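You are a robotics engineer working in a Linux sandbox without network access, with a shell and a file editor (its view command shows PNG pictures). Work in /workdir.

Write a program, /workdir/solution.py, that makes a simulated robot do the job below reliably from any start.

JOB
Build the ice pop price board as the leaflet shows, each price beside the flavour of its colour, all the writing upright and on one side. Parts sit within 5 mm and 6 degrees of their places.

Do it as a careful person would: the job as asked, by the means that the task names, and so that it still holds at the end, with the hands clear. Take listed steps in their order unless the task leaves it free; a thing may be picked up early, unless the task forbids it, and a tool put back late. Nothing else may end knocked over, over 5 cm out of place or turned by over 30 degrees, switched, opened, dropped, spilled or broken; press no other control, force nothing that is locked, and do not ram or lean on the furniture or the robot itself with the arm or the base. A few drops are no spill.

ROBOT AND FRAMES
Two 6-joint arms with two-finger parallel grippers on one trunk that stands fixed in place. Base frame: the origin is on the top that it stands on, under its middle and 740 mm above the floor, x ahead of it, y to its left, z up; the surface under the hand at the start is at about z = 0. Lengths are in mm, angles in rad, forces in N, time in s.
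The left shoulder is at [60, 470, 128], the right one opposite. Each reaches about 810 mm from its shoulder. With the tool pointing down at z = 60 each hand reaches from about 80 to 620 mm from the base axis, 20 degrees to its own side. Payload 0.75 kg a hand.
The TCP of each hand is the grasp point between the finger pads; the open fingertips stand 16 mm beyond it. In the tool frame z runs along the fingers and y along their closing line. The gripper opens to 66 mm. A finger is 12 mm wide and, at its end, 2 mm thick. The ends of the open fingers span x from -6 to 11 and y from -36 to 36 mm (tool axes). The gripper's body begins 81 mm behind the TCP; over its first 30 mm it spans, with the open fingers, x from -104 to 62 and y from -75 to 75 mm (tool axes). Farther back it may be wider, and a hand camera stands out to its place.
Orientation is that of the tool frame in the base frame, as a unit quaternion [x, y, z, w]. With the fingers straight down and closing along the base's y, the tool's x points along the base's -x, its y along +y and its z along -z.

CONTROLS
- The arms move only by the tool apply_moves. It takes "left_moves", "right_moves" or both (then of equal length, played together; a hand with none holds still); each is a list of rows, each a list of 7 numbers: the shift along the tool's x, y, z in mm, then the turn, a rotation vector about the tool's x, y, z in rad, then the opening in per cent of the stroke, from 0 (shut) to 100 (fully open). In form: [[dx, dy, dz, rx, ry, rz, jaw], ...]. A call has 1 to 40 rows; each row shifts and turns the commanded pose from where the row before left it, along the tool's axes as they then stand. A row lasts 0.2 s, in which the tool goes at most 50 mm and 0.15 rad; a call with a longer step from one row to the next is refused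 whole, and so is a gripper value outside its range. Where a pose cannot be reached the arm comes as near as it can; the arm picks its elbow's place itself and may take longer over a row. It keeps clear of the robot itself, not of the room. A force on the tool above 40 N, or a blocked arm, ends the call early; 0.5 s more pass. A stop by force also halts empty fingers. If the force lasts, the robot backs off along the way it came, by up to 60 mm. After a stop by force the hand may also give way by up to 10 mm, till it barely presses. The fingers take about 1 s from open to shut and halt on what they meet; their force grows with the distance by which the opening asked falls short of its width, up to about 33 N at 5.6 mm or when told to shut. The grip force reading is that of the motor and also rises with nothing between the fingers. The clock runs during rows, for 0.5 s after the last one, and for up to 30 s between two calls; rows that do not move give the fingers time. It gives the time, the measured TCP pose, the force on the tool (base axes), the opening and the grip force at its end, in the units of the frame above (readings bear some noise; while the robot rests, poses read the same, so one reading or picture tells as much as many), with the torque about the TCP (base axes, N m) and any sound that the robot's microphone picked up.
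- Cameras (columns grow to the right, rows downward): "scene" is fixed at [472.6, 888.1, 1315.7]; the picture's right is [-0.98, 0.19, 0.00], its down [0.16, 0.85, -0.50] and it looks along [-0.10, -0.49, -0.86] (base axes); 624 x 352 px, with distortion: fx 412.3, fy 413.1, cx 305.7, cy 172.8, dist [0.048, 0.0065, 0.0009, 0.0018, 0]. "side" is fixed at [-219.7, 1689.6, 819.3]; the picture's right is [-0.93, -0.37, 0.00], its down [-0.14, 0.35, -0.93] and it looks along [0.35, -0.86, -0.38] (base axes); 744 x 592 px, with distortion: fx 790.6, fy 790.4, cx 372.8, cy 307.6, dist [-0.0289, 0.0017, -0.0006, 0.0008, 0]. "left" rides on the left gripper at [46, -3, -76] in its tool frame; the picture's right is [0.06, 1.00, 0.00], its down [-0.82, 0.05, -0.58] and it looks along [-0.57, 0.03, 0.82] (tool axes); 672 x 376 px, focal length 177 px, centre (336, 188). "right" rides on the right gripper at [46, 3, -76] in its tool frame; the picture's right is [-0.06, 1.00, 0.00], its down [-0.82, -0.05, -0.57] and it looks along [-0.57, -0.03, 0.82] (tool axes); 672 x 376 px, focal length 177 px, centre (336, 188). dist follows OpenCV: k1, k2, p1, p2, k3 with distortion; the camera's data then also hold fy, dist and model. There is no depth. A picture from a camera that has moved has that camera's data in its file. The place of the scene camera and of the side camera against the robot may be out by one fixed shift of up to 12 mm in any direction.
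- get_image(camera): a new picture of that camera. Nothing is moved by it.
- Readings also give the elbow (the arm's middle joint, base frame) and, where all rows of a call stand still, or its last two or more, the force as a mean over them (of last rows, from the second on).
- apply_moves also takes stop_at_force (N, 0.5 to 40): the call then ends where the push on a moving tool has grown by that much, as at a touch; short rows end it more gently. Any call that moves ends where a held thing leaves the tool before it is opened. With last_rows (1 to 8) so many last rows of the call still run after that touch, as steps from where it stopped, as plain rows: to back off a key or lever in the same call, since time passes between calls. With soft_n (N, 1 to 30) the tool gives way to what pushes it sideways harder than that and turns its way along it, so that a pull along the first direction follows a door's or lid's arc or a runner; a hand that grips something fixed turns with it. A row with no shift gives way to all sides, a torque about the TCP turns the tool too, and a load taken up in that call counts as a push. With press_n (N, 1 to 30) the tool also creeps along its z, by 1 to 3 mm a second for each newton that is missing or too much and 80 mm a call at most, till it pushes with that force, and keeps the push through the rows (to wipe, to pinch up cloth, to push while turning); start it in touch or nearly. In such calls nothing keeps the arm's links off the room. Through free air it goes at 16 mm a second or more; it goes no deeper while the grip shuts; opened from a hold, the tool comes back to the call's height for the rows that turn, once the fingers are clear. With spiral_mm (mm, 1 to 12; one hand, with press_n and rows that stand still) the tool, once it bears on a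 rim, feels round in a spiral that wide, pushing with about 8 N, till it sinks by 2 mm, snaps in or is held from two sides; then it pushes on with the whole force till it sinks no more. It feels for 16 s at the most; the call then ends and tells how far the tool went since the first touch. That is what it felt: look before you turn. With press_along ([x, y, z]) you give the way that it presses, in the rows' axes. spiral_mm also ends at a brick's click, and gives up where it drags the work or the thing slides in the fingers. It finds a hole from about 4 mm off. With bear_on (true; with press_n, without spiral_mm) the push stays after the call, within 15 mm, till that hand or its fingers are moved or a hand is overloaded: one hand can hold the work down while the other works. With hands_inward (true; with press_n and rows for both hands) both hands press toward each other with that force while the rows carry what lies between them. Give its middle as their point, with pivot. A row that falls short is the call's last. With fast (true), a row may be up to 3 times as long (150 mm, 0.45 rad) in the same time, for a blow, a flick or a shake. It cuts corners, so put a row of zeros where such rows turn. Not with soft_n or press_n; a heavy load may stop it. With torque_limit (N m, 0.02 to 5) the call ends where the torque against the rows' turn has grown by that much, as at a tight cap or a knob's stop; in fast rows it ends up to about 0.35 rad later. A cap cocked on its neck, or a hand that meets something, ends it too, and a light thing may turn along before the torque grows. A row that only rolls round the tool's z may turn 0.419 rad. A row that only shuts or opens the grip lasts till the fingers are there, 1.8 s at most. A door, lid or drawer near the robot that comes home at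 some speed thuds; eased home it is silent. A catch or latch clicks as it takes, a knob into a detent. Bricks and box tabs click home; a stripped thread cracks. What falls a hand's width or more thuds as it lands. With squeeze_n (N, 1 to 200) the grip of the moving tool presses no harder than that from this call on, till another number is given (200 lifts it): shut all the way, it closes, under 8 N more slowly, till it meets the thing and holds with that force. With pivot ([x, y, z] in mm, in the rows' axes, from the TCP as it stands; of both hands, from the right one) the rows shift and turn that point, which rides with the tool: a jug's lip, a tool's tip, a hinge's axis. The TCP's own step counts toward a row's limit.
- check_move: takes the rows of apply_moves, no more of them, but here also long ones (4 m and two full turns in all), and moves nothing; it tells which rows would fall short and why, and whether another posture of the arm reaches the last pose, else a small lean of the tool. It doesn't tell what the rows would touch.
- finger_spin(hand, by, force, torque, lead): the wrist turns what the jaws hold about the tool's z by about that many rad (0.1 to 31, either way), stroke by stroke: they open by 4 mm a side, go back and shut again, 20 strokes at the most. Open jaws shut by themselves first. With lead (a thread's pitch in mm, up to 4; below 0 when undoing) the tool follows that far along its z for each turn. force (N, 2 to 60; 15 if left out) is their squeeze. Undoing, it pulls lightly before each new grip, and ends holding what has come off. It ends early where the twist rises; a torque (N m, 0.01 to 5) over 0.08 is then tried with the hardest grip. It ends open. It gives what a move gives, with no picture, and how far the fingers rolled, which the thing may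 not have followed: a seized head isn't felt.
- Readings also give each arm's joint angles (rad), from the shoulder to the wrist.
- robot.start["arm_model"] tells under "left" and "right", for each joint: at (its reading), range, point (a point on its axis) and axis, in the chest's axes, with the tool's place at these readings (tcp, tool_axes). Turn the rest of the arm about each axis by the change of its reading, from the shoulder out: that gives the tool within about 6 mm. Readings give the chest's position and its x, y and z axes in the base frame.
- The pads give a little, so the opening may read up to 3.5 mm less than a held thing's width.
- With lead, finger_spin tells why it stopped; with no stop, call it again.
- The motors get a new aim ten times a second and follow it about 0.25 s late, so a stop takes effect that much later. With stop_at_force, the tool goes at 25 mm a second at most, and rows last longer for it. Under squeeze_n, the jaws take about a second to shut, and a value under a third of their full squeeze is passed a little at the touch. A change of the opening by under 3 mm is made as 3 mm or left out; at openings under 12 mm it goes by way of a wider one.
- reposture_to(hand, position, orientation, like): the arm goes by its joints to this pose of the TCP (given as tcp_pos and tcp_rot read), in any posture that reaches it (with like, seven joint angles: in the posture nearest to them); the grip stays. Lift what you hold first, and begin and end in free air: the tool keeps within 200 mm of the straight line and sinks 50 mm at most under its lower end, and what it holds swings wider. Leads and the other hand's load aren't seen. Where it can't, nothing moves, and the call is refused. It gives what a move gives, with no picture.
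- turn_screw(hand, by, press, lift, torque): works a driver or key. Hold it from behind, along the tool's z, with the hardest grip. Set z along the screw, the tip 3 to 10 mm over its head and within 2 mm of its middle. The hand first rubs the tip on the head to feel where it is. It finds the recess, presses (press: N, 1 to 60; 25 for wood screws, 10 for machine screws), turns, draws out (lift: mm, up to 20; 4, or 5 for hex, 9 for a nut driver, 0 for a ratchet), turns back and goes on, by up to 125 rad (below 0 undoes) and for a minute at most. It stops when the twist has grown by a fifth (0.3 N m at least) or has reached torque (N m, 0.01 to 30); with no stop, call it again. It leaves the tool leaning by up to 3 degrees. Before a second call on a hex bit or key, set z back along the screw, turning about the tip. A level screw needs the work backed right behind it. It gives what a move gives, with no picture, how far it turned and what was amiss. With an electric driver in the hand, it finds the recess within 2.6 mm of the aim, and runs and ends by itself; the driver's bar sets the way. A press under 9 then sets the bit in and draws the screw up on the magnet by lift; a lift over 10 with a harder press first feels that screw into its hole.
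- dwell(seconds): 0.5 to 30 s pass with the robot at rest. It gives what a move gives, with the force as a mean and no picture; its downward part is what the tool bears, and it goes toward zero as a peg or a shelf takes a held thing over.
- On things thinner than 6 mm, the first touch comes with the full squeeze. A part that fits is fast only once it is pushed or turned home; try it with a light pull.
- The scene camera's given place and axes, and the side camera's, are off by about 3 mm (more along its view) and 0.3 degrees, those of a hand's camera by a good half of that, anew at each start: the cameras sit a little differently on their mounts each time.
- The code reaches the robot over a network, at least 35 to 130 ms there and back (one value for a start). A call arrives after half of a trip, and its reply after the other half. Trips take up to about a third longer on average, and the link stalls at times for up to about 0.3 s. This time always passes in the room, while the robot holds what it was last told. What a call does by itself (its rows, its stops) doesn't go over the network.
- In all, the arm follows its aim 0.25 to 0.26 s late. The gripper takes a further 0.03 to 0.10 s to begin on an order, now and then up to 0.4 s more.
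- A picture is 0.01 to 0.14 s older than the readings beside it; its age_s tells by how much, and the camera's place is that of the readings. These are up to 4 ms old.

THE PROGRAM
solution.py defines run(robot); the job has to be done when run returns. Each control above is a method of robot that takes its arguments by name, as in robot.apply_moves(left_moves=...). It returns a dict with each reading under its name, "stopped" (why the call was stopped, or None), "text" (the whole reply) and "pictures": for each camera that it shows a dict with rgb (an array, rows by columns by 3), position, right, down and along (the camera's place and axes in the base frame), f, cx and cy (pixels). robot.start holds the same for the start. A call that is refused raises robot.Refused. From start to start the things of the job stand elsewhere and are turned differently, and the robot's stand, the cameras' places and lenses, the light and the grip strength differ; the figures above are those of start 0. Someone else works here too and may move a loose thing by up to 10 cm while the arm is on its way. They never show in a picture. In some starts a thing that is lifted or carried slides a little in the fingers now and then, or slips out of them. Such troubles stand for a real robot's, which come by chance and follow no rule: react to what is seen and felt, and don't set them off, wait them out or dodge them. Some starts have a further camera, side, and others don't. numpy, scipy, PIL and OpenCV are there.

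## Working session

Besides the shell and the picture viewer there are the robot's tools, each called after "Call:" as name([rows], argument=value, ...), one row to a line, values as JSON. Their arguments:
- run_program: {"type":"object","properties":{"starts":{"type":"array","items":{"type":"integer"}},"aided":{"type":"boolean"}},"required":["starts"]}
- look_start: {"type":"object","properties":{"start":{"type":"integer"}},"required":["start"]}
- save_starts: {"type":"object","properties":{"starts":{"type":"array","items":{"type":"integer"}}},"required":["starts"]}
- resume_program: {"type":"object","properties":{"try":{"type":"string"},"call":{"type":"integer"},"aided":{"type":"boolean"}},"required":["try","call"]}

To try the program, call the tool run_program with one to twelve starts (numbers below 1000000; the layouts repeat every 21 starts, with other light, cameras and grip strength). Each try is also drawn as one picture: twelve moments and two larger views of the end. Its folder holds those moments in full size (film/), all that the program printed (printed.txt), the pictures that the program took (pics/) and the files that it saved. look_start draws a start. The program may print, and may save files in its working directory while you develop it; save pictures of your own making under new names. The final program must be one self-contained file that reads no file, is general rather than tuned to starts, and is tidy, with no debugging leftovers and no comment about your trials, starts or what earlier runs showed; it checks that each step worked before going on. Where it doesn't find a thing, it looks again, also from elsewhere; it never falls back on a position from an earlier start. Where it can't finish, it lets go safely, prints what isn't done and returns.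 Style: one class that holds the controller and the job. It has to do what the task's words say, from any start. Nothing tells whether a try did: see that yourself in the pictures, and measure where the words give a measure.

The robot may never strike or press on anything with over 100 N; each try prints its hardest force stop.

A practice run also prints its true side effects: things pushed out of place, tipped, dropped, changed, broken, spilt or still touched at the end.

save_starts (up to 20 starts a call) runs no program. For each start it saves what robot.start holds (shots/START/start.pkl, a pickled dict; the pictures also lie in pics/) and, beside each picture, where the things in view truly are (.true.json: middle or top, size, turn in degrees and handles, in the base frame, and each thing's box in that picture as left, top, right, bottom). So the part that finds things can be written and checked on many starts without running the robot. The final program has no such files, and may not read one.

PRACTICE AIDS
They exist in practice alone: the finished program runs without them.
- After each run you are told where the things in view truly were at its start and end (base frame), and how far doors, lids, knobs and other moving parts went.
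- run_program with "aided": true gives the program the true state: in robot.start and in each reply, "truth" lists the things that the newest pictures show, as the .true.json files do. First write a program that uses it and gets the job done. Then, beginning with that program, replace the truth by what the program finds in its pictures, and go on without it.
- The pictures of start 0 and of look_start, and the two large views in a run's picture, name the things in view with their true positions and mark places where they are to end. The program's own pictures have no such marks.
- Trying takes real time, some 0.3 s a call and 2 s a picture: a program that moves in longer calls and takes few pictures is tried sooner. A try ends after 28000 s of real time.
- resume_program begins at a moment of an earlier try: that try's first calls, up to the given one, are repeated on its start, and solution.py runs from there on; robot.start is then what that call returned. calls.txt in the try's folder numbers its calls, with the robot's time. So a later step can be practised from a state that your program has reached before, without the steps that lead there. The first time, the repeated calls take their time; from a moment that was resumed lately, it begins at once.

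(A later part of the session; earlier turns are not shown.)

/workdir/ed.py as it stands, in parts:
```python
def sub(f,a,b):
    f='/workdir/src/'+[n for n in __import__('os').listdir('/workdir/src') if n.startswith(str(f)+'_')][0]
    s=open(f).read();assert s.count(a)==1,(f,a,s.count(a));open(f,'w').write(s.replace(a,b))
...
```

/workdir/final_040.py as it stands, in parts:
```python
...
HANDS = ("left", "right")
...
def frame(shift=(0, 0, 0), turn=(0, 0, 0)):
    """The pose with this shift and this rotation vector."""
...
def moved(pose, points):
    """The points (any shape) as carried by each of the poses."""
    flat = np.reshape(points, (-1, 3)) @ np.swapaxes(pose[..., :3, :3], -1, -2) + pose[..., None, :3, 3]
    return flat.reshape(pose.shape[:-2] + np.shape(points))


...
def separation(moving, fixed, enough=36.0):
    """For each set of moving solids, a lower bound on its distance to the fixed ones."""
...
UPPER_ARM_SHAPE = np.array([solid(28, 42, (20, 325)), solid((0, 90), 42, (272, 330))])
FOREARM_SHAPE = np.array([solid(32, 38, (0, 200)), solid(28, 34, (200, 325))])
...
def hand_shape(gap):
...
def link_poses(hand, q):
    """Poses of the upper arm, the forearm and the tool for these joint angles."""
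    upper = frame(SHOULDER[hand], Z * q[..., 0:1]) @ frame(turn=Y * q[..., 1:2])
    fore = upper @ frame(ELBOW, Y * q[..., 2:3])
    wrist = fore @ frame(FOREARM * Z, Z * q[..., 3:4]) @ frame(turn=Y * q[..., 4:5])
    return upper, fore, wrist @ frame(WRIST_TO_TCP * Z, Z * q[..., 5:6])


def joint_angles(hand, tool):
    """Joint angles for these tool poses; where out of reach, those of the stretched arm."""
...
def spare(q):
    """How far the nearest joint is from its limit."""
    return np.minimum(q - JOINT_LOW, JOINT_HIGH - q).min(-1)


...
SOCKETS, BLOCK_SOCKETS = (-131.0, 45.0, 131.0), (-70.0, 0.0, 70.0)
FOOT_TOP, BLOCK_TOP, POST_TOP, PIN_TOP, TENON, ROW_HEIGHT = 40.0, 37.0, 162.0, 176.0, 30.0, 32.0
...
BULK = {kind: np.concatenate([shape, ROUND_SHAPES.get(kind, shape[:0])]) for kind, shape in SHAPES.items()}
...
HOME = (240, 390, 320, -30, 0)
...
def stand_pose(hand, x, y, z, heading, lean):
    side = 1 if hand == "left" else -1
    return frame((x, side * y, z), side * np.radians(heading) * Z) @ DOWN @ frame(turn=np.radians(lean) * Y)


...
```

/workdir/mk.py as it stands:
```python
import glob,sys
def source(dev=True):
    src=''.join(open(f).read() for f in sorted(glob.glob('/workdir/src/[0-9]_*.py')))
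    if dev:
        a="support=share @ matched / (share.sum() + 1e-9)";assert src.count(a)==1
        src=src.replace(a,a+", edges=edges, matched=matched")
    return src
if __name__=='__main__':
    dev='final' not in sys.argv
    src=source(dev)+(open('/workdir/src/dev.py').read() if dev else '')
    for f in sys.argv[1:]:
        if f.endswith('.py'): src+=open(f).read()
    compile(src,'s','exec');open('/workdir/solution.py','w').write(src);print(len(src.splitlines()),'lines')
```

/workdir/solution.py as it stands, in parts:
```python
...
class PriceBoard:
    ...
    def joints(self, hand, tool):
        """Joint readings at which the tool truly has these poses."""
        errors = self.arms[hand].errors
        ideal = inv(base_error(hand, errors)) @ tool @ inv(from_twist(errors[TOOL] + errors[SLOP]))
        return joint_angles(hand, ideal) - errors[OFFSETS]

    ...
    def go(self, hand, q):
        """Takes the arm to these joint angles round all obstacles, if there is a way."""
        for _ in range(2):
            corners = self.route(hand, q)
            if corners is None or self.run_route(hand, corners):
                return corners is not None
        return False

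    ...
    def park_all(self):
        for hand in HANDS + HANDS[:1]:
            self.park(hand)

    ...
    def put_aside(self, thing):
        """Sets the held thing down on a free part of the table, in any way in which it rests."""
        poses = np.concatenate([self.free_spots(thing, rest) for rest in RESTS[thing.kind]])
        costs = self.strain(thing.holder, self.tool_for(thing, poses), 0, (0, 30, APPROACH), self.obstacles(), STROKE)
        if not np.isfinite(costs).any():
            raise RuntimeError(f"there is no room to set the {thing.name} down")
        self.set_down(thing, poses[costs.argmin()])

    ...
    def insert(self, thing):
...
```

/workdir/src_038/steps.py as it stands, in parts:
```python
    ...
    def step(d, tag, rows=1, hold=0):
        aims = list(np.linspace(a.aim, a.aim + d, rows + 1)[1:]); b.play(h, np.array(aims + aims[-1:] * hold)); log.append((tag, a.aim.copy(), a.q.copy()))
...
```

View /workdir/runs/040_start121/film.png

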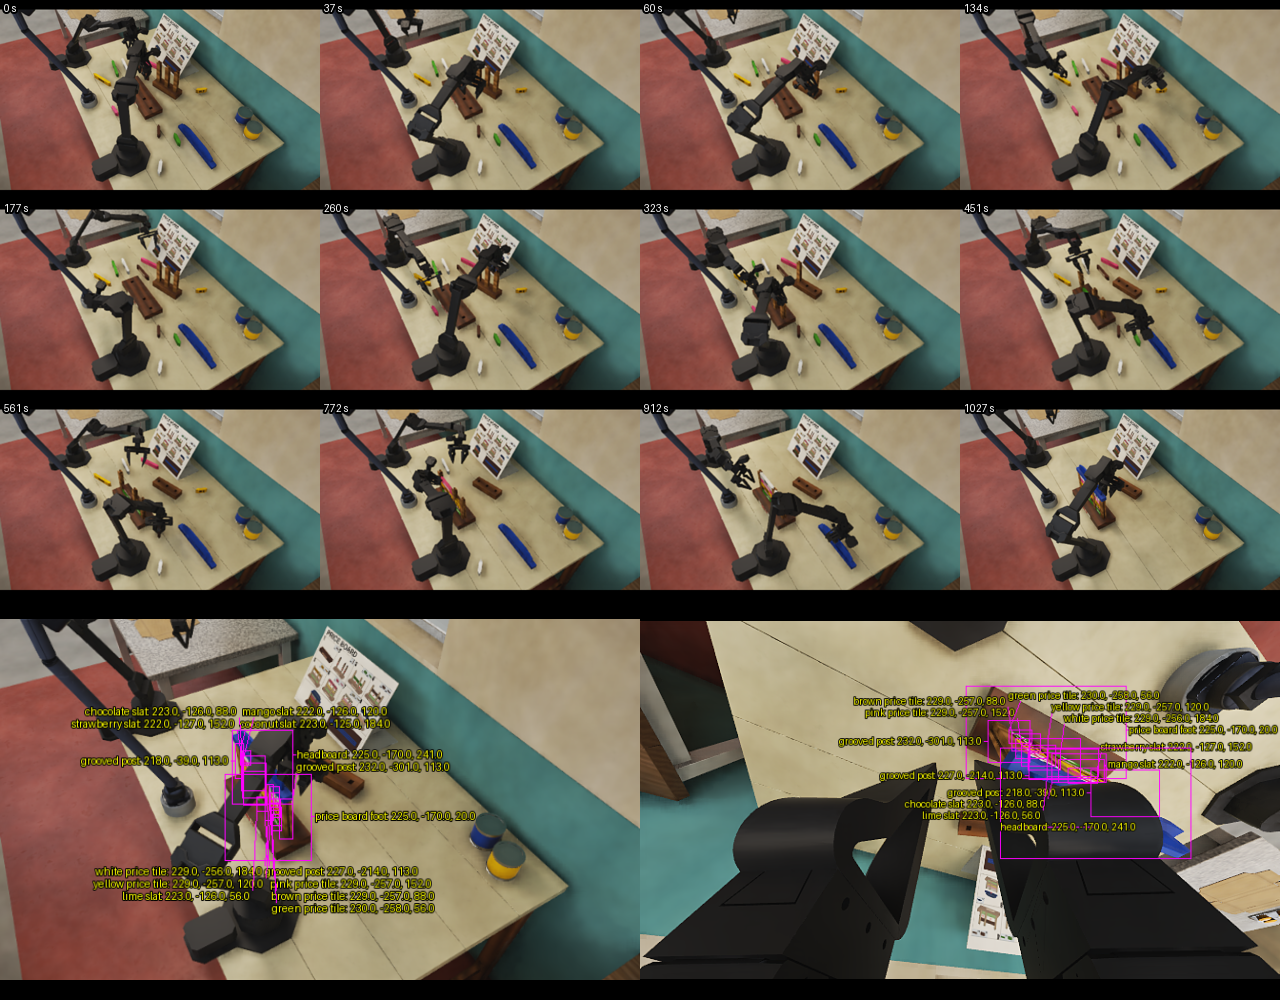

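Call:
run_program(starts=[129,130,131,132,133,134])

```text
start 129: the program ran to its end; ended at 1123 s after 588 calls; force stops 0; side effects: none; picture: runs/041_start129/film.png
truly, at the start (base frame, mm): price board foot middle [337.0, -34.0, 20.0], turned 82.0 degrees; grooved post middle [489.0, -36.0, 110.0], turned -91.0 degrees; grooved post middle [488.0, -106.0, 110.0], turned -91.0 degrees; grooved post middle [486.0, -176.0, 110.0], turned -91.0 degrees; coconut slat middle [327.0, 267.0, 16.0], turned -69.0 degrees; white price tile middle [101.0, -248.0, 16.0], turned 5.0 degrees; strawberry slat middle [483.0, 141.0, 16.0], turned -95.0 degrees; pink price tile middle [190.0, -52.0, 16.0], turned 61.0 degrees; mango slat middle [161.0, 62.0, 16.0], turned 39.0 degrees; yellow price tile middle [67.0, -82.0, 16.0], turned -30.0 degrees; chocolate slat middle [410.0, 277.0, 16.0], turned -95.0 degrees; brown price tile middle [236.0, -338.0, 16.0], turned -116.0 degrees; lime slat middle [145.0, 261.0, 16.0], turned -135.0 degrees; green price tile middle [423.0, -276.0, 16.0], turned 63.0 degrees; headboard middle [632.0, -315.0, 39.0], turned 156.0 degrees; post block middle [488.0, -106.0, 19.0], turned -91.0 degrees
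truly, at the end (base frame, mm): price board foot middle [337.0, -34.0, 20.0], turned 82.0 degrees; grooved post middle [355.0, 96.0, 113.0], turned -98.0 degrees; grooved post middle [343.0, 10.0, 113.0], turned -98.0 degrees; grooved post middle [319.0, -164.0, 113.0], turned -98.0 degrees; coconut slat middle [330.0, -78.0, 184.0], turned 82.0 degrees; white price tile middle [350.0, 54.0, 184.0], turned 82.0 degrees; strawberry slat middle [332.0, -78.0, 152.0], turned 82.0 degrees; pink price tile middle [349.0, 53.0, 152.0], turned 82.0 degrees; mango slat middle [332.0, -77.0, 120.0], turned 82.0 degrees; yellow price tile middle [349.0, 54.0, 120.0], turned 82.0 degrees; chocolate slat middle [331.0, -77.0, 88.0], turned 82.0 degrees; brown price tile middle [349.0, 52.0, 88.0], turned 83.0 degrees; lime slat middle [331.0, -77.0, 56.0], turned 82.0 degrees; green price tile middle [349.0, 52.0, 56.0], turned 82.0 degrees; headboard middle [337.0, -34.0, 241.0], turned 82.0 degrees
the white slat has slipped out of the left hand
The price board is built.

start 130: the program ran to its end; ended at 1008 s after 526 calls; force stops 0; side effects: none; picture: runs/041_start130/film.png
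truly, at the start (base frame, mm): price board foot middle [297.0, 47.0, 20.0], turned -105.0 degrees; grooved post middle [488.0, 96.0, 110.0], turned -90.0 degrees; grooved post middle [488.0, 26.0, 110.0], turned -90.0 degrees; grooved post middle [488.0, -44.0, 110.0], turned -90.0 degrees; coconut slat middle [342.0, 348.0, 16.0], turned -80.0 degrees; white price tile middle [264.0, -242.0, 16.0], turned -13.0 degrees; strawberry slat middle [549.0, 256.0, 16.0], turned 98.0 degrees; pink price tile middle [72.0, -154.0, 16.0], turned -94.0 degrees; mango slat middle [142.0, 269.0, 16.0], turned -3.0 degrees; yellow price tile middle [597.0, -83.0, 16.0], turned 86.0 degrees; chocolate slat middle [442.0, 382.0, 16.0], turned -87.0 degrees; brown price tile middle [184.0, -361.0, 16.0], turned 87.0 degrees; lime slat middle [262.0, 376.0, 16.0], turned -89.0 degrees; green price tile middle [145.0, 123.0, 16.0], turned -102.0 degrees; headboard middle [554.0, -305.0, 39.0], turned 60.0 degrees; post block middle [488.0, 26.0, 19.0], turned -90.0 degrees
truly, at the end (base frame, mm): price board foot middle [297.0, 47.0, 20.0], turned -105.0 degrees; grooved post middle [285.0, 3.0, 113.0], turned -104.0 degrees; grooved post middle [330.0, 174.0, 113.0], turned -105.0 degrees; grooved post middle [264.0, -80.0, 113.0], turned -105.0 degrees; coconut slat middle [307.0, 90.0, 184.0], turned -104.0 degrees; white price tile middle [275.0, -37.0, 184.0], turned -104.0 degrees; strawberry slat middle [308.0, 90.0, 152.0], turned -105.0 degrees; pink price tile middle [274.0, -38.0, 152.0], turned -105.0 degrees; mango slat middle [307.0, 89.0, 120.0], turned -104.0 degrees; yellow price tile middle [274.0, -37.0, 120.0], turned -105.0 degrees; chocolate slat middle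 [308.0, 89.0, 88.0], turned -105.0 degrees; brown price tile middle [275.0, -39.0, 88.0], turned -105.0 degrees; lime slat middle [308.0, 89.0, 56.0], turned -105.0 degrees; green price tile middle [274.0, -39.0, 56.0], turned -105.0 degrees; headboard middle [296.0, 48.0, 241.0], turned -104.0 degrees
the green tile has slipped out of the right hand
The price board is built.

start 131: the program ran to its end; ended at 912 s after 523 calls; force stops 0; side effects: none; picture: runs/041_start131/film.png
truly, at the start (base frame, mm): price board foot middle [334.0, -68.0, 20.0], turned -85.0 degrees; grooved post middle [462.0, -70.0, 110.0], turned -90.0 degrees; grooved post middle [463.0, -140.0, 110.0], turned -90.0 degrees; grooved post middle [463.0, -210.0, 110.0], turned -90.0 degrees; coconut slat middle [294.0, 226.0, 16.0], turned -123.0 degrees; white price tile middle [397.0, -431.0, 16.0], turned -93.0 degrees; strawberry slat middle [484.0, 192.0, 16.0], turned -73.0 degrees; pink price tile middle [202.0, -518.0, 16.0], turned 89.0 degrees; mango slat middle [173.0, 291.0, 16.0], turned 89.0 degrees; yellow price tile middle [204.0, -115.0, 16.0], turned 127.0 degrees; chocolate slat middle [395.0, 208.0, 16.0], turned -99.0 degrees; brown price tile middle [113.0, -189.0, 16.0], turned -60.0 degrees; lime slat middle [193.0, 69.0, 16.0], turned -74.0 degrees; green price tile middle [402.0, -305.0, 16.0], turned -55.0 degrees; headboard middle [561.0, -178.0, 39.0], turned -102.0 degrees; post block middle [463.0, -140.0, 19.0], turned -90.0 degrees
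truly, at the end (base frame, mm): price board foot middle [334.0, -68.0, 20.0], turned -85.0 degrees; grooved post middle [323.0, 63.0, 113.0], turned -85.0 degrees; grooved post middle [345.0, -199.0, 113.0], turned -85.0 degrees; grooved post middle [338.0, -113.0, 113.0], turned 94.0 degrees; coconut slat middle [330.0, -25.0, 184.0], turned -85.0 degrees; white price tile middle [341.0, -157.0, 184.0], turned -85.0 degrees; strawberry slat middle [331.0, -25.0, 152.0], turned -85.0 degrees; pink price tile middle [341.0, -157.0, 152.0], turned -85.0 degrees; mango slat middle [331.0, -26.0, 120.0], turned -86.0 degrees; yellow price tile middle [341.0, -155.0, 120.0], turned -85.0 degrees; chocolate slat middle [331.0, -26.0, 88.0], turned -85.0 degrees; brown price tile middle [341.0, -156.0, 88.0], turned -86.0 degrees; lime slat middle [331.0, -25.0, 56.0], turned -86.0 degrees; green price tile middle [341.0, -156.0, 56.0], turned -85.0 degrees; headboard middle [335.0, -68.0, 241.0], turned -85.0 degrees
The price board is built.

start 132: the program ran to its end; ended at 877 s after 488 calls; force stops 0; side effects: none; picture: runs/041_start132/film.png
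truly, at the start (base frame, mm): price board foot middle [334.0, -64.0, 20.0], turned -90.0 degrees; grooved post middle [508.0, 20.0, 110.0], turned -75.0 degrees; grooved post middle [526.0, -48.0, 110.0], turned -75.0 degrees; grooved post middle [544.0, -115.0, 110.0], turned -75.0 degrees; coconut slat middle [520.0, 388.0, 16.0], turned 79.0 degrees; white price tile middle [345.0, -539.0, 16.0], turned 122.0 degrees; strawberry slat middle [500.0, 195.0, 16.0], turned 134.0 degrees; pink price tile middle [538.0, -305.0, 16.0], turned 55.0 degrees; mango slat middle [235.0, 364.0, 16.0], turned 80.0 degrees; yellow price tile middle [455.0, -261.0, 16.0], turned -100.0 degrees; chocolate slat middle [384.0, 373.0, 16.0], turned -61.0 degrees; brown price tile middle [138.0, -343.0, 16.0], turned 22.0 degrees; lime slat middle [136.0, 55.0, 16.0], turned -3.0 degrees; green price tile middle [218.0, -252.0, 16.0], turned -17.0 degrees; headboard middle [398.0, -421.0, 39.0], turned -6.0 degrees; post block middle [526.0, -48.0, 19.0], turned -75.0 degrees
truly, at the end (base frame, mm): price board foot middle [334.0, -64.0, 20.0], turned -90.0 degrees; grooved post middle [334.0, 67.0, 113.0], turned -90.0 degrees; grooved post middle [333.0, -195.0, 113.0], turned -90.0 degrees; grooved post middle [333.0, -109.0, 113.0], turned -90.0 degrees; coconut slat middle [334.0, -20.0, 184.0], turned -90.0 degrees; white price tile middle [334.0, -152.0, 184.0], turned -90.0 degrees; strawberry slat middle [334.0, -22.0, 152.0], turned -90.0 degrees; pink price tile middle [333.0, -152.0, 152.0], turned -90.0 degrees; mango slat middle [334.0, -22.0, 120.0], turned -90.0 degrees; yellow price tile middle [334.0, -152.0, 120.0], turned -90.0 degrees; chocolate slat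 middle [334.0, -21.0, 88.0], turned -90.0 degrees; brown price tile middle [333.0, -152.0, 88.0], turned -90.0 degrees; lime slat middle [334.0, -21.0, 56.0], turned -90.0 degrees; green price tile middle [334.0, -152.0, 56.0], turned -90.0 degrees; headboard middle [334.0, -64.0, 241.0], turned -90.0 degrees
The price board is built.

start 133: the program ran to its end; ended at 1093 s after 590 calls; force stops 0; side effects: none; picture: runs/041_start133/film.png
truly, at the start (base frame, mm): price board foot middle [264.0, -2.0, 20.0], turned 96.0 degrees; grooved post middle [525.0, 33.0, 110.0], turned -113.0 degrees; grooved post middle [498.0, -31.0, 110.0], turned -113.0 degrees; grooved post middle [472.0, -96.0, 110.0], turned -113.0 degrees; coconut slat middle [335.0, 393.0, 16.0], turned -90.0 degrees; white price tile middle [385.0, -122.0, 16.0], turned -94.0 degrees; strawberry slat middle [475.0, 377.0, 16.0], turned -98.0 degrees; pink price tile middle [56.0, -175.0, 16.0], turned 86.0 degrees; mango slat middle [59.0, 142.0, 16.0], turned -41.0 degrees; yellow price tile middle [381.0, -23.0, 16.0], turned 95.0 degrees; chocolate slat middle [400.0, 364.0, 16.0], turned -111.0 degrees; brown price tile middle [71.0, -67.0, 16.0], turned 75.0 degrees; lime slat middle [263.0, 367.0, 16.0], turned -101.0 degrees; green price tile middle [576.0, -203.0, 16.0], turned 82.0 degrees; headboard middle [393.0, -355.0, 39.0], turned -8.0 degrees; yellow enamel tin middle [718.0, -530.0, 38.0], turned -90.0 degrees
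truly, at the end (base frame, mm): price board foot middle [264.0, -2.0, 20.0], turned 96.0 degrees; grooved post middle [251.0, 128.0, 113.0], turned -84.0 degrees; grooved post middle [260.0, 42.0, 113.0], turned -84.0 degrees; grooved post middle [278.0, -133.0, 113.0], turned -84.0 degrees; coconut slat middle [269.0, -44.0, 184.0], turned 96.0 degrees; white price tile middle [255.0, 86.0, 184.0], turned 96.0 degrees; strawberry slat middle [268.0, -46.0, 152.0], turned 96.0 degrees; pink price tile middle [255.0, 86.0, 152.0], turned 96.0 degrees; mango slat middle [269.0, -47.0, 120.0], turned 96.0 degrees; yellow price tile middle [256.0, 86.0, 120.0], turned 96.0 degrees; chocolate slat middle [269.0, -46.0, 88.0], turned 96.0 degrees; brown price tile middle [255.0, 85.0, 88.0], turned 96.0 degrees; lime slat middle [269.0, -46.0, 56.0], turned 96.0 degrees; green price tile middle [256.0, 85.0, 56.0], turned 96.0 degrees; headboard middle [264.0, -3.0, 241.0], turned 96.0 degrees
The price board is built.

start 134: the program ran to its end; ended at 932 s after 526 calls; force stops 0; side effects: none; picture: runs/041_start134/film.png
truly, at the start (base frame, mm): price board foot middle [281.0, -55.0, 20.0], turned -95.0 degrees; grooved post middle [512.0, 47.0, 110.0], turned -96.0 degrees; grooved post middle [505.0, -23.0, 110.0], turned -96.0 degrees; grooved post middle [498.0, -93.0, 110.0], turned -96.0 degrees; coconut slat middle [301.0, 190.0, 16.0], turned -170.0 degrees; white price tile middle [148.0, -232.0, 16.0], turned -64.0 degrees; strawberry slat middle [450.0, 379.0, 16.0], turned -179.0 degrees; pink price tile middle [91.0, 1.0, 16.0], turned 114.0 degrees; mango slat middle [240.0, 387.0, 16.0], turned 3.0 degrees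; yellow price tile middle [493.0, -463.0, 16.0], turned -4.0 degrees; chocolate slat middle [471.0, 190.0, 16.0], turned -101.0 degrees; brown price tile middle [256.0, -441.0, 16.0], turned 168.0 degrees; lime slat middle [105.0, 128.0, 16.0], turned -50.0 degrees; green price tile middle [402.0, -308.0, 16.0], turned -70.0 degrees; headboard middle [670.0, -132.0, 39.0], turned -53.0 degrees; post block middle [505.0, -23.0, 19.0], turned -96.0 degrees
truly, at the end (base frame, mm): price board foot middle [281.0, -55.0, 20.0], turned -95.0 degrees; grooved post middle [292.0, 76.0, 113.0], turned -94.0 degrees; grooved post middle [271.0, -185.0, 113.0], turned -95.0 degrees; grooved post middle [278.0, -99.0, 113.0], turned -94.0 degrees; coconut slat middle [285.0, -12.0, 184.0], turned -94.0 degrees; white price tile middle [274.0, -143.0, 184.0], turned -94.0 degrees; strawberry slat middle [285.0, -12.0, 152.0], turned -94.0 degrees; pink price tile middle [274.0, -142.0, 152.0], turned -94.0 degrees; mango slat middle [284.0, -11.0, 120.0], turned -94.0 degrees; yellow price tile middle [275.0, -143.0, 120.0], turned -94.0 degrees; chocolate slat middle [284.0, -11.0, 88.0], turned -95.0 degrees; brown price tile middle [275.0, -143.0, 88.0], turned -94.0 degrees; lime slat middle [284.0, -12.0, 56.0], turned -95.0 degrees; green price tile middle [275.0, -143.0, 56.0], turned -94.0 degrees; headboard middle [282.0, -54.0, 241.0], turned -95.0 degrees
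The price board is built.
```

```bash
cd /workdir && export OMP_NUM_THREADS=1 OPENBLAS_NUM_THREADS=1 && cat endpics.py && python endpics.py ends041.png runs/040_start* runs/041_start* && grep -n "def separation" -A28 src/1_geometry.py && grep -n "def rise" -A22 src/*.py | head -40 && grep -n "def spare" -A6 src/*.py && grep -n "^ROOM\|^ROBOT_STAND\|^TRUNK" -A3 src/[0-9]*.py
```

```text
"""Sheet of the closing front views of the runs given, unwarped roughly by the camera's data."""
import sys, glob, json, cv2, numpy as np
rows=[]
for d in sys.argv[2:]:
    fs=sorted(glob.glob(d+'/pics/*.png'), key=lambda f:int(f.split('/')[-1].split('_')[0]))[-2:]
    ims=[cv2.imread(f) for f in fs]
    im=np.hstack([i[:,86:586] for i in ims])
    cv2.putText(im,d.split('/')[-1],(5,18),0,0.6,(0,255,255),2)
    rows.append(im)
if len(rows)%2: rows.append(rows[0]*0)
cv2.imwrite(sys.argv[1],np.vstack([np.hstack(rows[i:i+2]) for i in range(0,len(rows),2)]))
111:def separation(moving, fixed, enough=36.0):
112-    """For each set of moving solids, a lower bound on its distance to the fixed ones."""
113-    def beyond(faces, corners):
114-        return ((faces[0] @ np.swapaxes(corners, -1, -2)).min(-1) - faces[1]).max(-1)
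115-
116-    low, high = moving.min(2)[:, :, None], moving.max(2)[:, :, None]
117-    apart = np.maximum(low - fixed.max(1), fixed.min(1) - high).max(-1)
118-    sets, first, second = np.nonzero(apart < enough)
119-    result = np.full(len(moving), enough)
120-    if len(sets):
121-        near = moving[sets, first]
122-        gaps = np.maximum(beyond(planes(near), fixed[second]), beyond([p[second] for p in planes(fixed)], near))
123-        np.minimum.at(result, sets, np.maximum(gaps, apart[sets, first, second]))
124-    return result
125-
126-
127-def cast(solids, rays):
128-    """Where rays from the origin first hit: multiple of the ray, index of the solid (or -1), normal."""
129-    normals, offsets = planes(solids)
130-    slope = (rays @ normals.reshape(-1, 3).T).reshape(len(rays), -1, 6)
131-    reach = offsets / np.where(abs(slope) < 1e-9, 1e-9, slope)
132-    entries = np.where(slope < -1e-9, reach, -np.inf)
133-    entry = entries.max(-1)
134-    entry[(entry < 1e-3) | (entry >= np.where(slope < -1e-9, np.inf, reach).min(-1))] = 1e9
135-    rows, index = np.arange(len(rays)), entry.argmin(1)
136-    depth = entry[rows, index]
137-    hit = depth < 1e9
138-    return depth, np.where(hit, index, -1), normals[index, entries[rows, index].argmax(-1)] * hit[:, None]
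139-
src/7_handling.py:153:    def rise(self, hand, height, way=Z):
src/7_handling.py-154-        """Moves the tool straight up, or along the given way, as far as the arm reaches."""
src/7_handling.py-155-        tools = frame(np.outer(np.linspace(0, height, 11), way)) @ self.tool(hand)
src/7_handling.py-156-        reached = np.cumprod(spare(self.joints(hand, tools)) > -0.06).sum()
src/7_handling.py-157-        self.glide(hand, tools[max(0, reached - 1)], free=False)
src/7_handling.py-158-
src/7_handling.py-159-    def close_on(self, hand, thing, grasp):
src/7_handling.py-160-        """Shuts the fingers on the thing and makes it this hand's load."""
src/7_handling.py-161-        arm, miss = self.arms[hand], twist(inv(self.pose(thing) @ grasp.taking) @ self.tool(hand))
src/7_handling.py-162-        self.set_opening(hand, 0)
src/7_handling.py-163-        if not grasp.width - 4 < arm.gap < grasp.width + 3:
src/7_handling.py-164-            thing.misses += 1
src/7_handling.py-165-            self.set_opening(hand, max(grasp.opening, min(arm.gap + 8, STROKE)))
src/7_handling.py-166-            raise RuntimeError(f"the fingers didn't close on the {thing.name} as they should")
src/7_handling.py-167-        if thing.holder:
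src/7_handling.py-168-            self.arms[thing.holder].load = None
src/7_handling.py-169-        thing.holder, thing.base, arm.load, arm.grasp = hand, None, thing, grasp
src/7_handling.py-170-
src/7_handling.py-171-        # The fingers centre the thing and line it up with their pads.
src/7_handling.py-172-        hold = grasp.tool @ from_twist(miss * (1, 0, 1, 0, 1, 0))
src/7_handling.py-173-        self.believe(thing, inv(hold), doubt_of((1.5, 0.3, 1.5), (0.008, 0.03, 0.008), hold))
src/7_handling.py-174-
src/7_handling.py-175-    def pick(self, hand, thing, grasp):
--
src/x_drop.py:4:    def rise(s, hand, height, way=Z):
src/x_drop.py-5-        s.stage = 'lift' if height == LIFT else None
src/x_drop.py-6-        try: super().rise(hand, height, way)
src/x_drop.py-7-        finally: s.stage = None
src/x_drop.py-8-    def travel(s, hand, tool, keep_off=ROOM[:0]):
src/x_drop.py-9-        s.stage = 'travel'
src/x_drop.py-10-        try: super().travel(hand, tool, keep_off)
src/x_drop.py-11-        finally: s.stage = None
src/x_drop.py-12-    def play(s, hand, aims):
src/x_drop.py-13-        a = s.arms[hand]; todo = a.load and s.left.get(a.load.name)
src/x_drop.py-14-        if todo and todo[0] == s.stage and len(aims) > 5:
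src/x_drop.py-15-            todo.pop(0); k = len(aims) if s.stage == 'lift' else int(s.random.uniform(.15, .6) * min(len(aims), 40)) + 2
src/x_drop.py-16-            poses = link_poses(hand, np.vstack([a.aim, aims[:k]]))[2]
src/x_drop.py-17-            rows = [r + [0. if i < k - 2 else 100.] for i, r in enumerate(twist(inv(poses[:-1]) @ poses[1:]).tolist())]
src/x_drop.py-18-            s.read(s.robot.apply_moves(**{hand + '_moves': rows})); a.aim = aims[k - 1]; a.opening = STROKE
src/x_drop.py-19-            s.log('FORCED DROP', a.load.name, f1(s.pose(a.load)[:3, 3], 0)); s.check_loads('left the tool ' + hand)
src/1_geometry.py:215:def spare(q):
src/1_geometry.py-216-    """How far the nearest joint is from its limit."""
src/1_geometry.py-217-    return np.minimum(q - JOINT_LOW, JOINT_HIGH - q).min(-1)
src/1_geometry.py-218-
src/1_geometry.py-219-
src/1_geometry.py-220-def base_room(hand, q, gap):
src/1_geometry.py-221-    """About how much nearer to the arm's base the robot would let the hand come."""
src/1_geometry.py:164:TRUNK = np.array([solid(42, 42, (0, 50)), solid(36, 36, (50, 105)), solid((-23, 13), 18, (100, 600), (-178, -142)),
src/1_geometry.py-165-                  solid((-190, -60), 50, (600, 780))])
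src/1_geometry.py-166-ARM_BASE = np.array([solid(85, 85, (0, 20)), solid(52, 52, (20, 146))])
src/1_geometry.py:167:ROBOT_STAND = np.concatenate([TRUNK] + [ARM_BASE + SHOULDER[hand] * (1, 1, 0) for hand in HANDS])
src/1_geometry.py-168-# The robot keeps these balls on a hand (x, y either way, z, radius; the first two go with the fingers) off a level disc
src/1_geometry.py-169-# in the arm's base.
src/1_geometry.py-170-GUARD_BALLS = np.array([(3, 0, 2, 60), (0, 6, -49, 76), (-1, 56, -89, 74), (-103, 13, -115, 59), (65, 7, -83, 46)])
--
src/1_geometry.py:172:ROOM = np.array([solid(1500, 1500, (-200, 0)), solid((800, 1000), 1500, (0, 1500))])
src/1_geometry.py-173-
src/1_geometry.py-174-
src/1_geometry.py-175-def hand_shape(gap):
```

View /workdir/ends041.png

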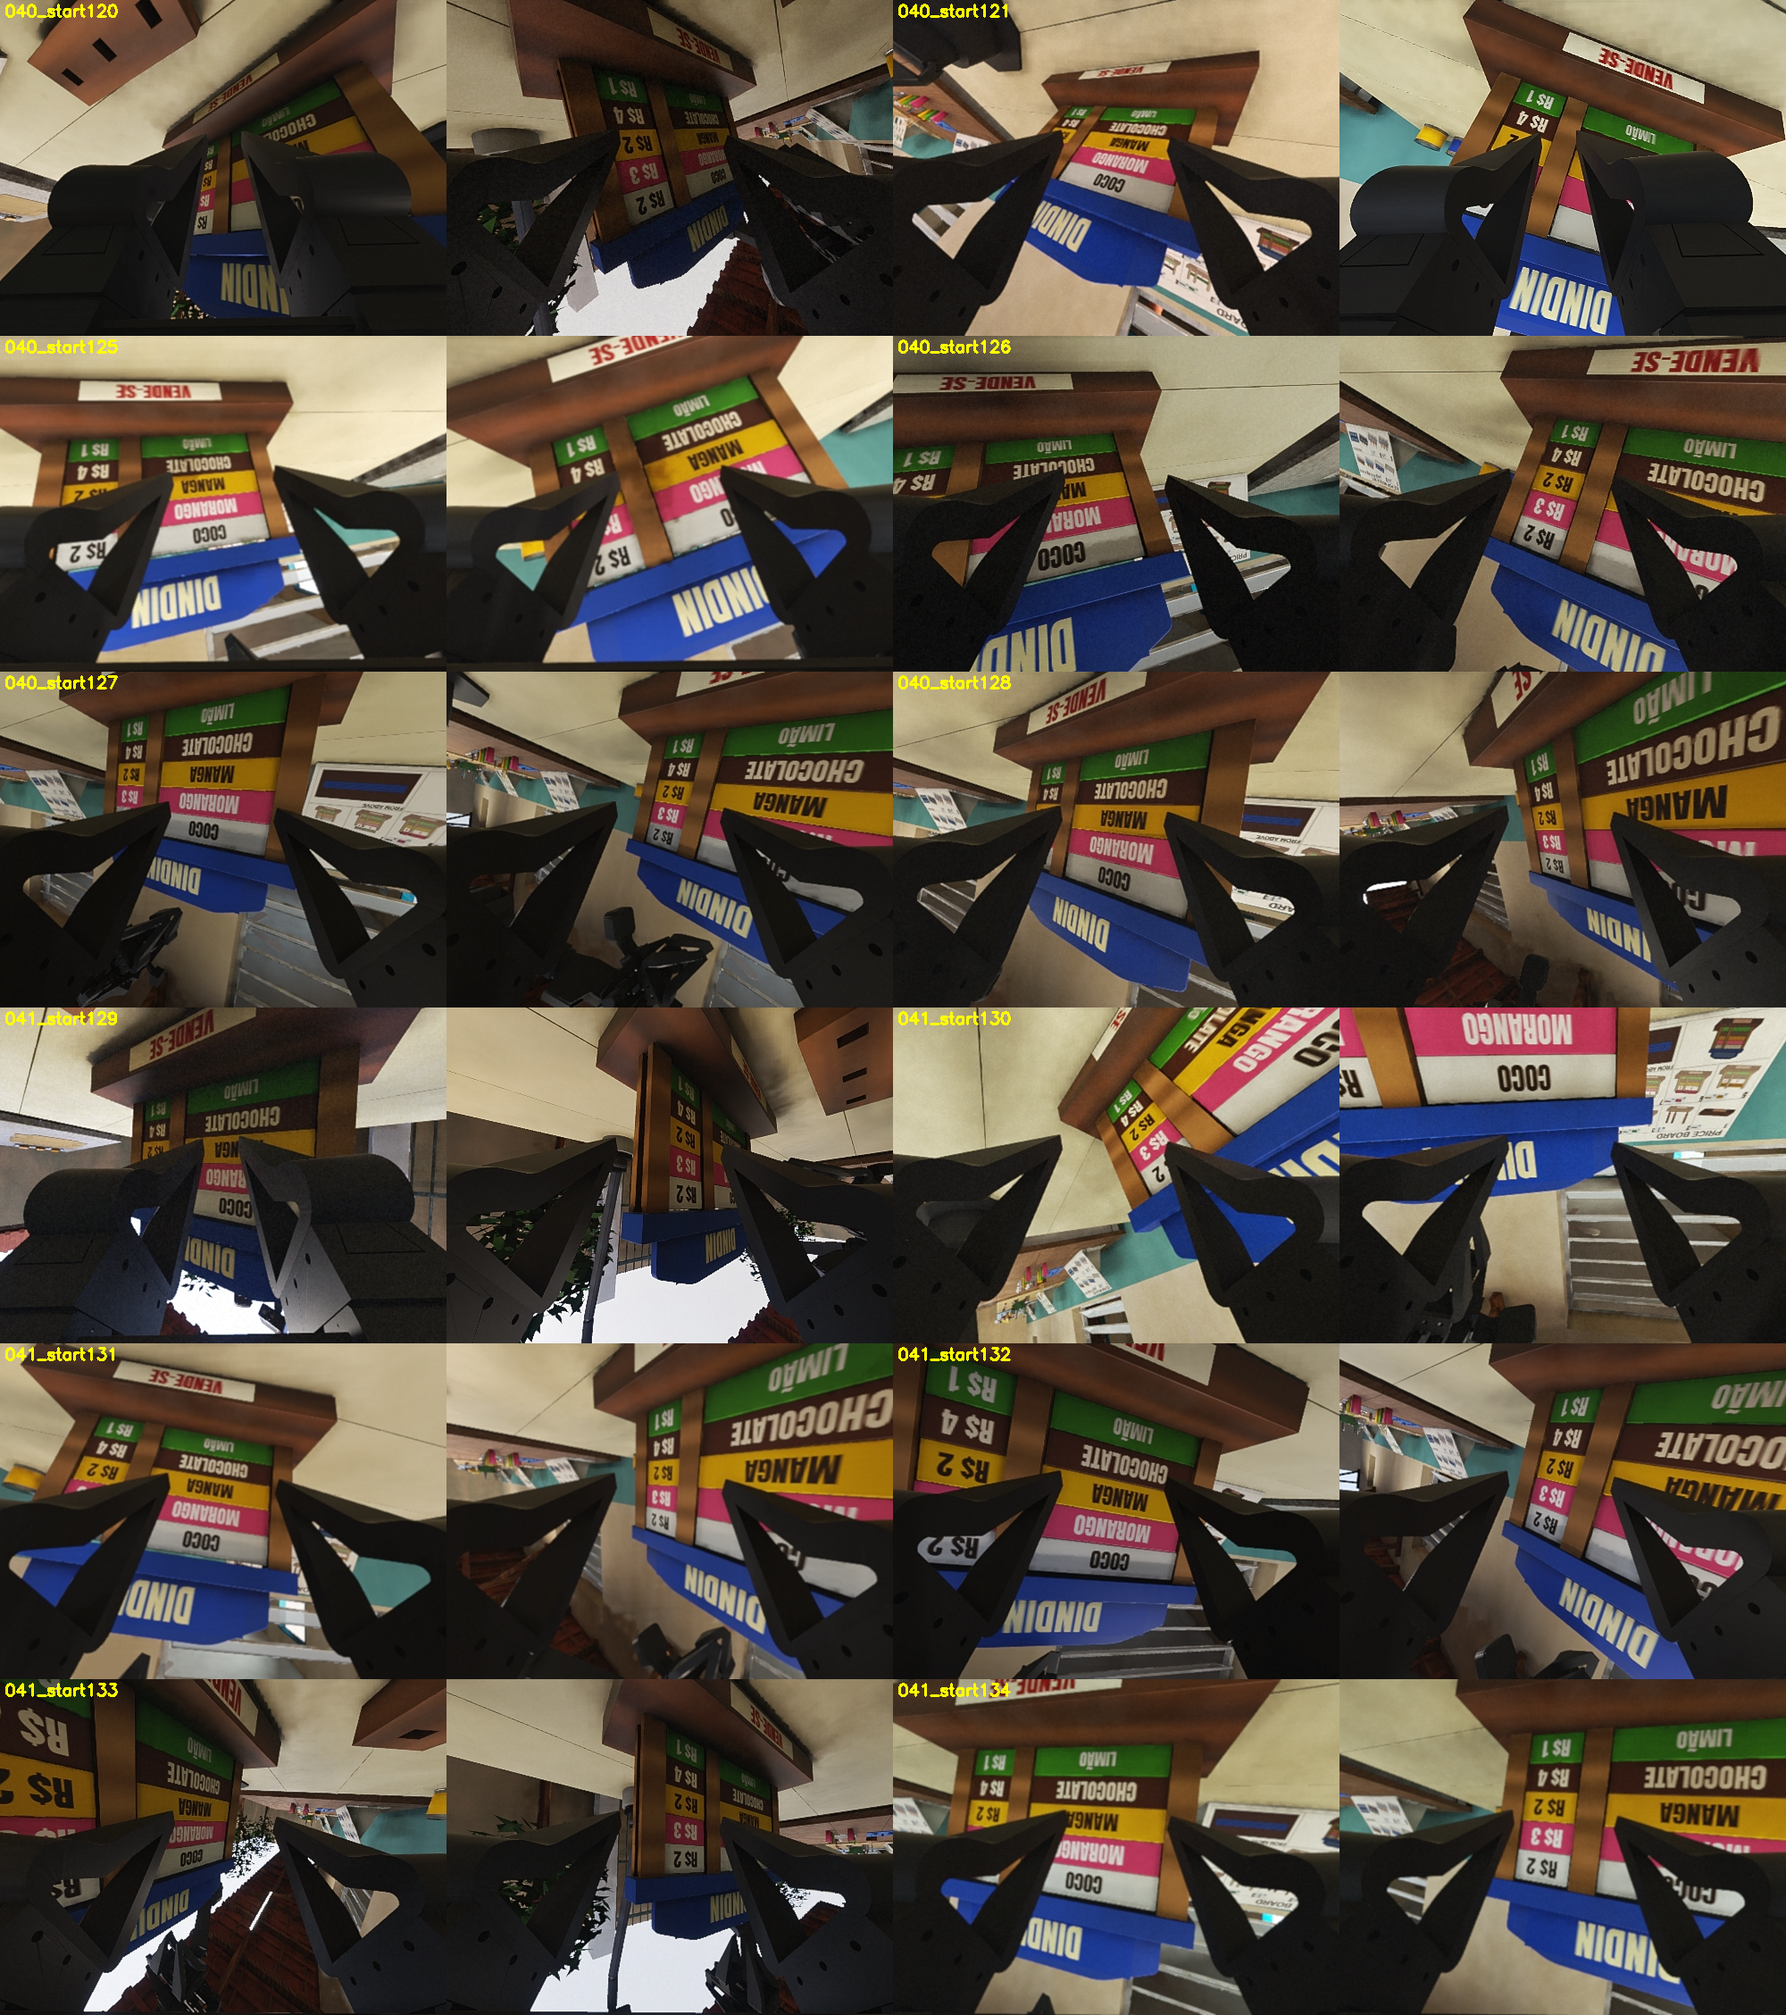

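```bash
cd /workdir && export OMP_NUM_THREADS=1 OPENBLAS_NUM_THREADS=1 && cat > hc.py <<'E'
import numpy as np, importlib.util
sp=importlib.util.spec_from_file_location('s','final_040.py');s=importlib.util.module_from_spec(sp);sp.loader.exec_module(s)
globals().update({k:v for k,v in vars(s).items() if not k.startswith('__')})
def board(x,y,yaw):
    F=frame((x,y,0),np.radians(yaw)*Z)
    return np.concatenate([moved(F,BULK['foot']),moved(F@frame((0,0,FOOT_TOP+POST_TOP)),BULK['headboard'])]+[moved(F@frame((k,0,FOOT_TOP)),BULK['post']) for k in SOCKETS])
def body(hand,q):
    return np.concatenate([moved(l,sh) for l,sh in zip(link_poses(hand,q),(UPPER_ARM_SHAPE,FOREARM_SHAPE,hand_shape(66)))],-3)
feet={120:(333,-141,101),121:(225,-170,-87),126:(321,64,-90),130:(297,47,-105),134:(281,-55,-95),'worst':(260,-240,-90)}
for pose in (HOME,(240,470,380,0,-20),(240,470,400,0,-30),(250,470,420,0,-35),(240,520,380,10,-20)):
    out=[]
    for k,f in feet.items():
        out.append('%s:%.0f'%(k,min(separation(body(h,joint_angles(h,stand_pose(h,*pose))[None])[:,1:],board(*f),400.)[0] for h in HANDS)))
    q=joint_angles('left',stand_pose('left',*pose))
    print(pose,'spare %.2f'%spare(q),np.round(q,2),*out)
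E
python hc.py; tail -3 runs/040_start121/calls.txt; ls runs/040_start121/film; sed -n 1,40p src/6_looking.py | head -5; grep -n "def put_aside" -A25 src/7_handling.py; grep -n "def let_go" -A32 src/7_handling.py
```

```text
(240, 390, 320, -30, 0) spare 0.23 [-0.42 -0.48  1.72 -0.    1.9   0.11] 120:122 121:65 126:138 130:138 134:126 worst:40
(240, 470, 380, 0, -20) spare 0.32 [ 0.   -0.66  1.65  0.    1.81  0.  ] 120:179 121:151 126:211 130:217 134:209 worst:105
(240, 470, 400, 0, -30) spare 0.43 [ 0.   -0.74  1.65  0.    1.7   0.  ] 120:197 121:159 126:227 130:217 134:210 worst:125
(250, 470, 420, 0, -35) spare 0.48 [ 0.   -0.73  1.61  0.    1.65  0.  ] 120:206 121:170 126:227 130:217 134:213 worst:145
(240, 520, 380, 10, -20) spare 0.33 [ 0.33 -0.64  1.64 -0.05  1.8   0.13] 120:187 121:165 126:238 130:258 134:239 worst:139
546 1017.4 s get_image
547 1022.8 s apply_moves
548 1026.7 s apply_moves
00_0s.png
01_37s.png
02_60s.png
03_134s.png
04_177s.png
05_260s.png
06_323s.png
07_451s.png
08_561s.png
09_772s.png
10_912s.png
11_1027s.png
    # ------------------------------------------------------------ looking

    def observe(self, hand):
        """Takes a picture and fits to it what it should show nearby, the surest things first."""
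        view = self.picture(hand)
256:    def put_aside(self, thing):
257-        """Sets the held thing down on a free part of the table, in any way in which it rests."""
258-        poses = np.concatenate([self.free_spots(thing, rest) for rest in RESTS[thing.kind]])
259-        costs = self.strain(thing.holder, self.tool_for(thing, poses), 0, (0, 30, APPROACH), self.obstacles(), STROKE)
260-        if not np.isfinite(costs).any():
261-            raise RuntimeError(f"there is no room to set the {thing.name} down")
262-        self.set_down(thing, poses[costs.argmin()])
263-
264-    def ways_out(self, thing):
265-        """Shifts by which the thing can slide to where it is easier to grasp, and how much easier it is there."""
266-        obstacles = self.obstacles([thing])
267-        heading, length = self.random.uniform((-np.pi, 25), (np.pi, 240), (1200, 2)).T
268-        shifts = np.vstack([np.zeros(3), moved(frame(turn=np.outer(heading, Z)), X) * length[:, None]])
269-        room = np.array([separation(moved(frame(share * shifts) @ thing.pose, BULK[thing.kind]), obstacles[1:])
270-                         for share in np.linspace(0, 1, 16)])
271-        clear = np.nonzero(room.min(0) > min(room[0, 0], 2) - 2)[0][:120]
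272-        options = grasps(thing.kind)
273-        options = options[(options.lean == 0) & ((thing.pose @ options.tool)[:, 2, 2] < -0.7)]
274-        free = [np.isfinite(self.strain(hand, frame(shifts[clear]) @ thing.pose @ grasp.tool, 0, (0, APPROACH),
275-                                        obstacles, grasp.opening))
276-                for grasp in options[self.random.permutation(len(options))[:24]] for hand in HANDS]
277-        ease = sum(free) / 48 + room[-1, clear] / 200
278-        better = ease > ease[0] + 0.04
279-        return shifts[clear][better], ease[better] - ease[0]
280-
281-    def drag_clear(self, thing):
212:    def let_go(self, thing, pose, doubt):
213-        """Opens the hand and lifts it off the thing, which is then expected at this pose."""
214-        hand, arm = thing.holder, self.arms[thing.holder]
215-        thing.holder = arm.load = None
216-        self.believe(thing, pose, doubt)
217-        self.set_opening(hand, arm.grasp.width + 14)
218-        self.rise(hand, max(60, (FOOT_TOP + PIN_TOP + 45 - self.tool(hand)[2, 3]) * (thing.base is not None)))
219-
220-    def set_down(self, thing, pose):
221-        hand, tool = thing.holder, self.tool_for(thing, pose)
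222-        self.attempt = hand, tool
223-        self.travel(hand, raised(tool, APPROACH), keep_off=self.body(hand, self.joints(hand, tool)))
224-        self.check_grip(thing)
225-        tool = self.tool_for(thing, pose)
226-        self.glide(hand, raised(tool, 8))
227-        self.settle(hand, raised(tool, 8), 2, 2)
228-        self.glide(hand, raised(tool, -1), free=False)
229-        self.let_go(thing, pose, STANDING_DOUBT)
230-        self.locate(thing)
231-
232-    def hand_over(self, thing, grasp, pose):
233-        """Holds the thing at this pose, where the other hand takes it in the given grasp."""
234-        def tool(back):
235-            return self.pose(thing) @ grasp.tool @ frame(-back * Z)
236-
237-        giver, taker = thing.holder, OTHER[thing.holder]
238-        self.attempt = taker, pose @ grasp.tool
239-        self.set_opening(taker, grasp.opening)
240-        offering = self.tool_for(thing, pose)
241-        self.travel(giver, offering, keep_off=self.body(giver, self.joints(giver, offering)))
242-        if not self.go(taker, self.joints(taker, tool(HANDOVER_WAY))):
243-            raise RuntimeError(f"no free way for the {taker} arm")
244-        self.check_grip(thing, taker)
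```

```bash
cd /workdir && export OMP_NUM_THREADS=1 OPENBLAS_NUM_THREADS=1 && sed -i 's/^for pose in .*/for pose in (HOME,(280,500,380,5,-25),(290,510,390,10,-30),(300,510,400,10,-30)):/' hc.py && python hc.py && cat ed.py && grep -n "HOME\|AT_REST\|\bREST\b" src/[0-9]*.py
```

```text
(240, 390, 320, -30, 0) spare 0.23 [-0.42 -0.48  1.72 -0.    1.9   0.11] 120:122 121:65 126:138 130:138 134:126 worst:40
(280, 500, 380, 5, -25) spare 0.46 [ 0.17 -0.6   1.64 -0.03  1.67  0.07] 120:181 121:147 126:218 130:232 134:218 worst:122
(290, 510, 390, 10, -30) spare 0.54 [ 0.17 -0.61  1.64  0.    1.59 -0.  ] 120:187 121:153 126:223 130:240 134:223 worst:123
(300, 510, 400, 10, -30) spare 0.52 [ 0.16 -0.57  1.58  0.01  1.61 -0.01] 120:197 121:163 126:233 130:238 134:233 worst:137
def sub(f,a,b):
    f='/workdir/src/'+[n for n in __import__('os').listdir('/workdir/src') if n.startswith(str(f)+'_')][0]
    s=open(f).read();assert s.count(a)==1,(f,a,s.count(a));open(f,'w').write(s.replace(a,b))
def between(f,a,z,b):
    f='/workdir/src/'+[n for n in __import__('os').listdir('/workdir/src') if n.startswith(str(f)+'_')][0]
    s=open(f).read();assert s.count(a)==1,(f,a,s.count(a));i=s.index(a);j=s.index(z,i) if z else len(s);open(f,'w').write(s[:i]+b+s[j:])
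src/4_motion.py:3:HOME = (240, 390, 320, -30, 0)
src/4_motion.py:298:        home = self.joints(hand, stand_pose(hand, *HOME))
```

```bash
cd /workdir && python - <<'E'
import sys; sys.path.insert(0,'/workdir')
from ed import sub
sub(4,'''HOME = (240, 390, 320, -30, 0)
# Poses of the left hand (the right one's are mirrored): x, y, z, then heading and lean in degrees.
''','''# Poses of the left hand (the right one's are mirrored): x, y, z, then heading and lean in degrees.
HOME, AWAY = (240, 390, 320, -30, 0), (300, 510, 400, 10, -30)
''')
sub(8,'''                self.put_aside(arm.load)
        self.park_all()
''','''                self.put_aside(arm.load)
        self.park_all()
        for hand in HANDS:
            self.go(hand, self.joints(hand, stand_pose(hand, *AWAY)))
''')
sub(8,'''        for step in (self.assemble, self.clear_hands, self.clear_hands):
            try:
                step()
            except (RuntimeError, self.robot.Refused) as trouble:
                print(trouble)
''','''        self.succeeds(self.assemble)
        if not any(self.succeeds(self.clear_hands) for _ in range(2)):
            print("The hands aren't clear.")
''')
sub(8,'''    def build(self):
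''','''    def succeeds(self, step):
        """Takes the step, and prints what has stopped it, if anything."""
        try:
            step()
        except (RuntimeError, self.robot.Refused) as trouble:
            print(trouble)
            return False
        return True

    def build(self):
''')
E
python mk.py final && awk 'length>120' solution.py | wc -l && diff final_040.py solution.py; cp solution.py final_042.py
```

```text
2120 lines
0
670d669
< HOME = (240, 390, 320, -30, 0)
671a671
> HOME, AWAY = (240, 390, 320, -30, 0), (300, 510, 400, 10, -30)
2098a2099,2109
>         for hand in HANDS:
>             self.go(hand, self.joints(hand, stand_pose(hand, *AWAY)))
> 
>     def succeeds(self, step):
>         """Takes the step, and prints what has stopped it, if anything."""
>         try:
>             step()
>         except (RuntimeError, self.robot.Refused) as trouble:
>             print(trouble)
>             return False
>         return True
2101,2105c2112,2114
<         for step in (self.assemble, self.clear_hands, self.clear_hands):
<             try:
<                 step()
<             except (RuntimeError, self.robot.Refused) as trouble:
<                 print(trouble)
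---
>         self.succeeds(self.assemble)
>         if not any(self.succeeds(self.clear_hands) for _ in range(2)):
>             print("The hands aren't clear.")
```

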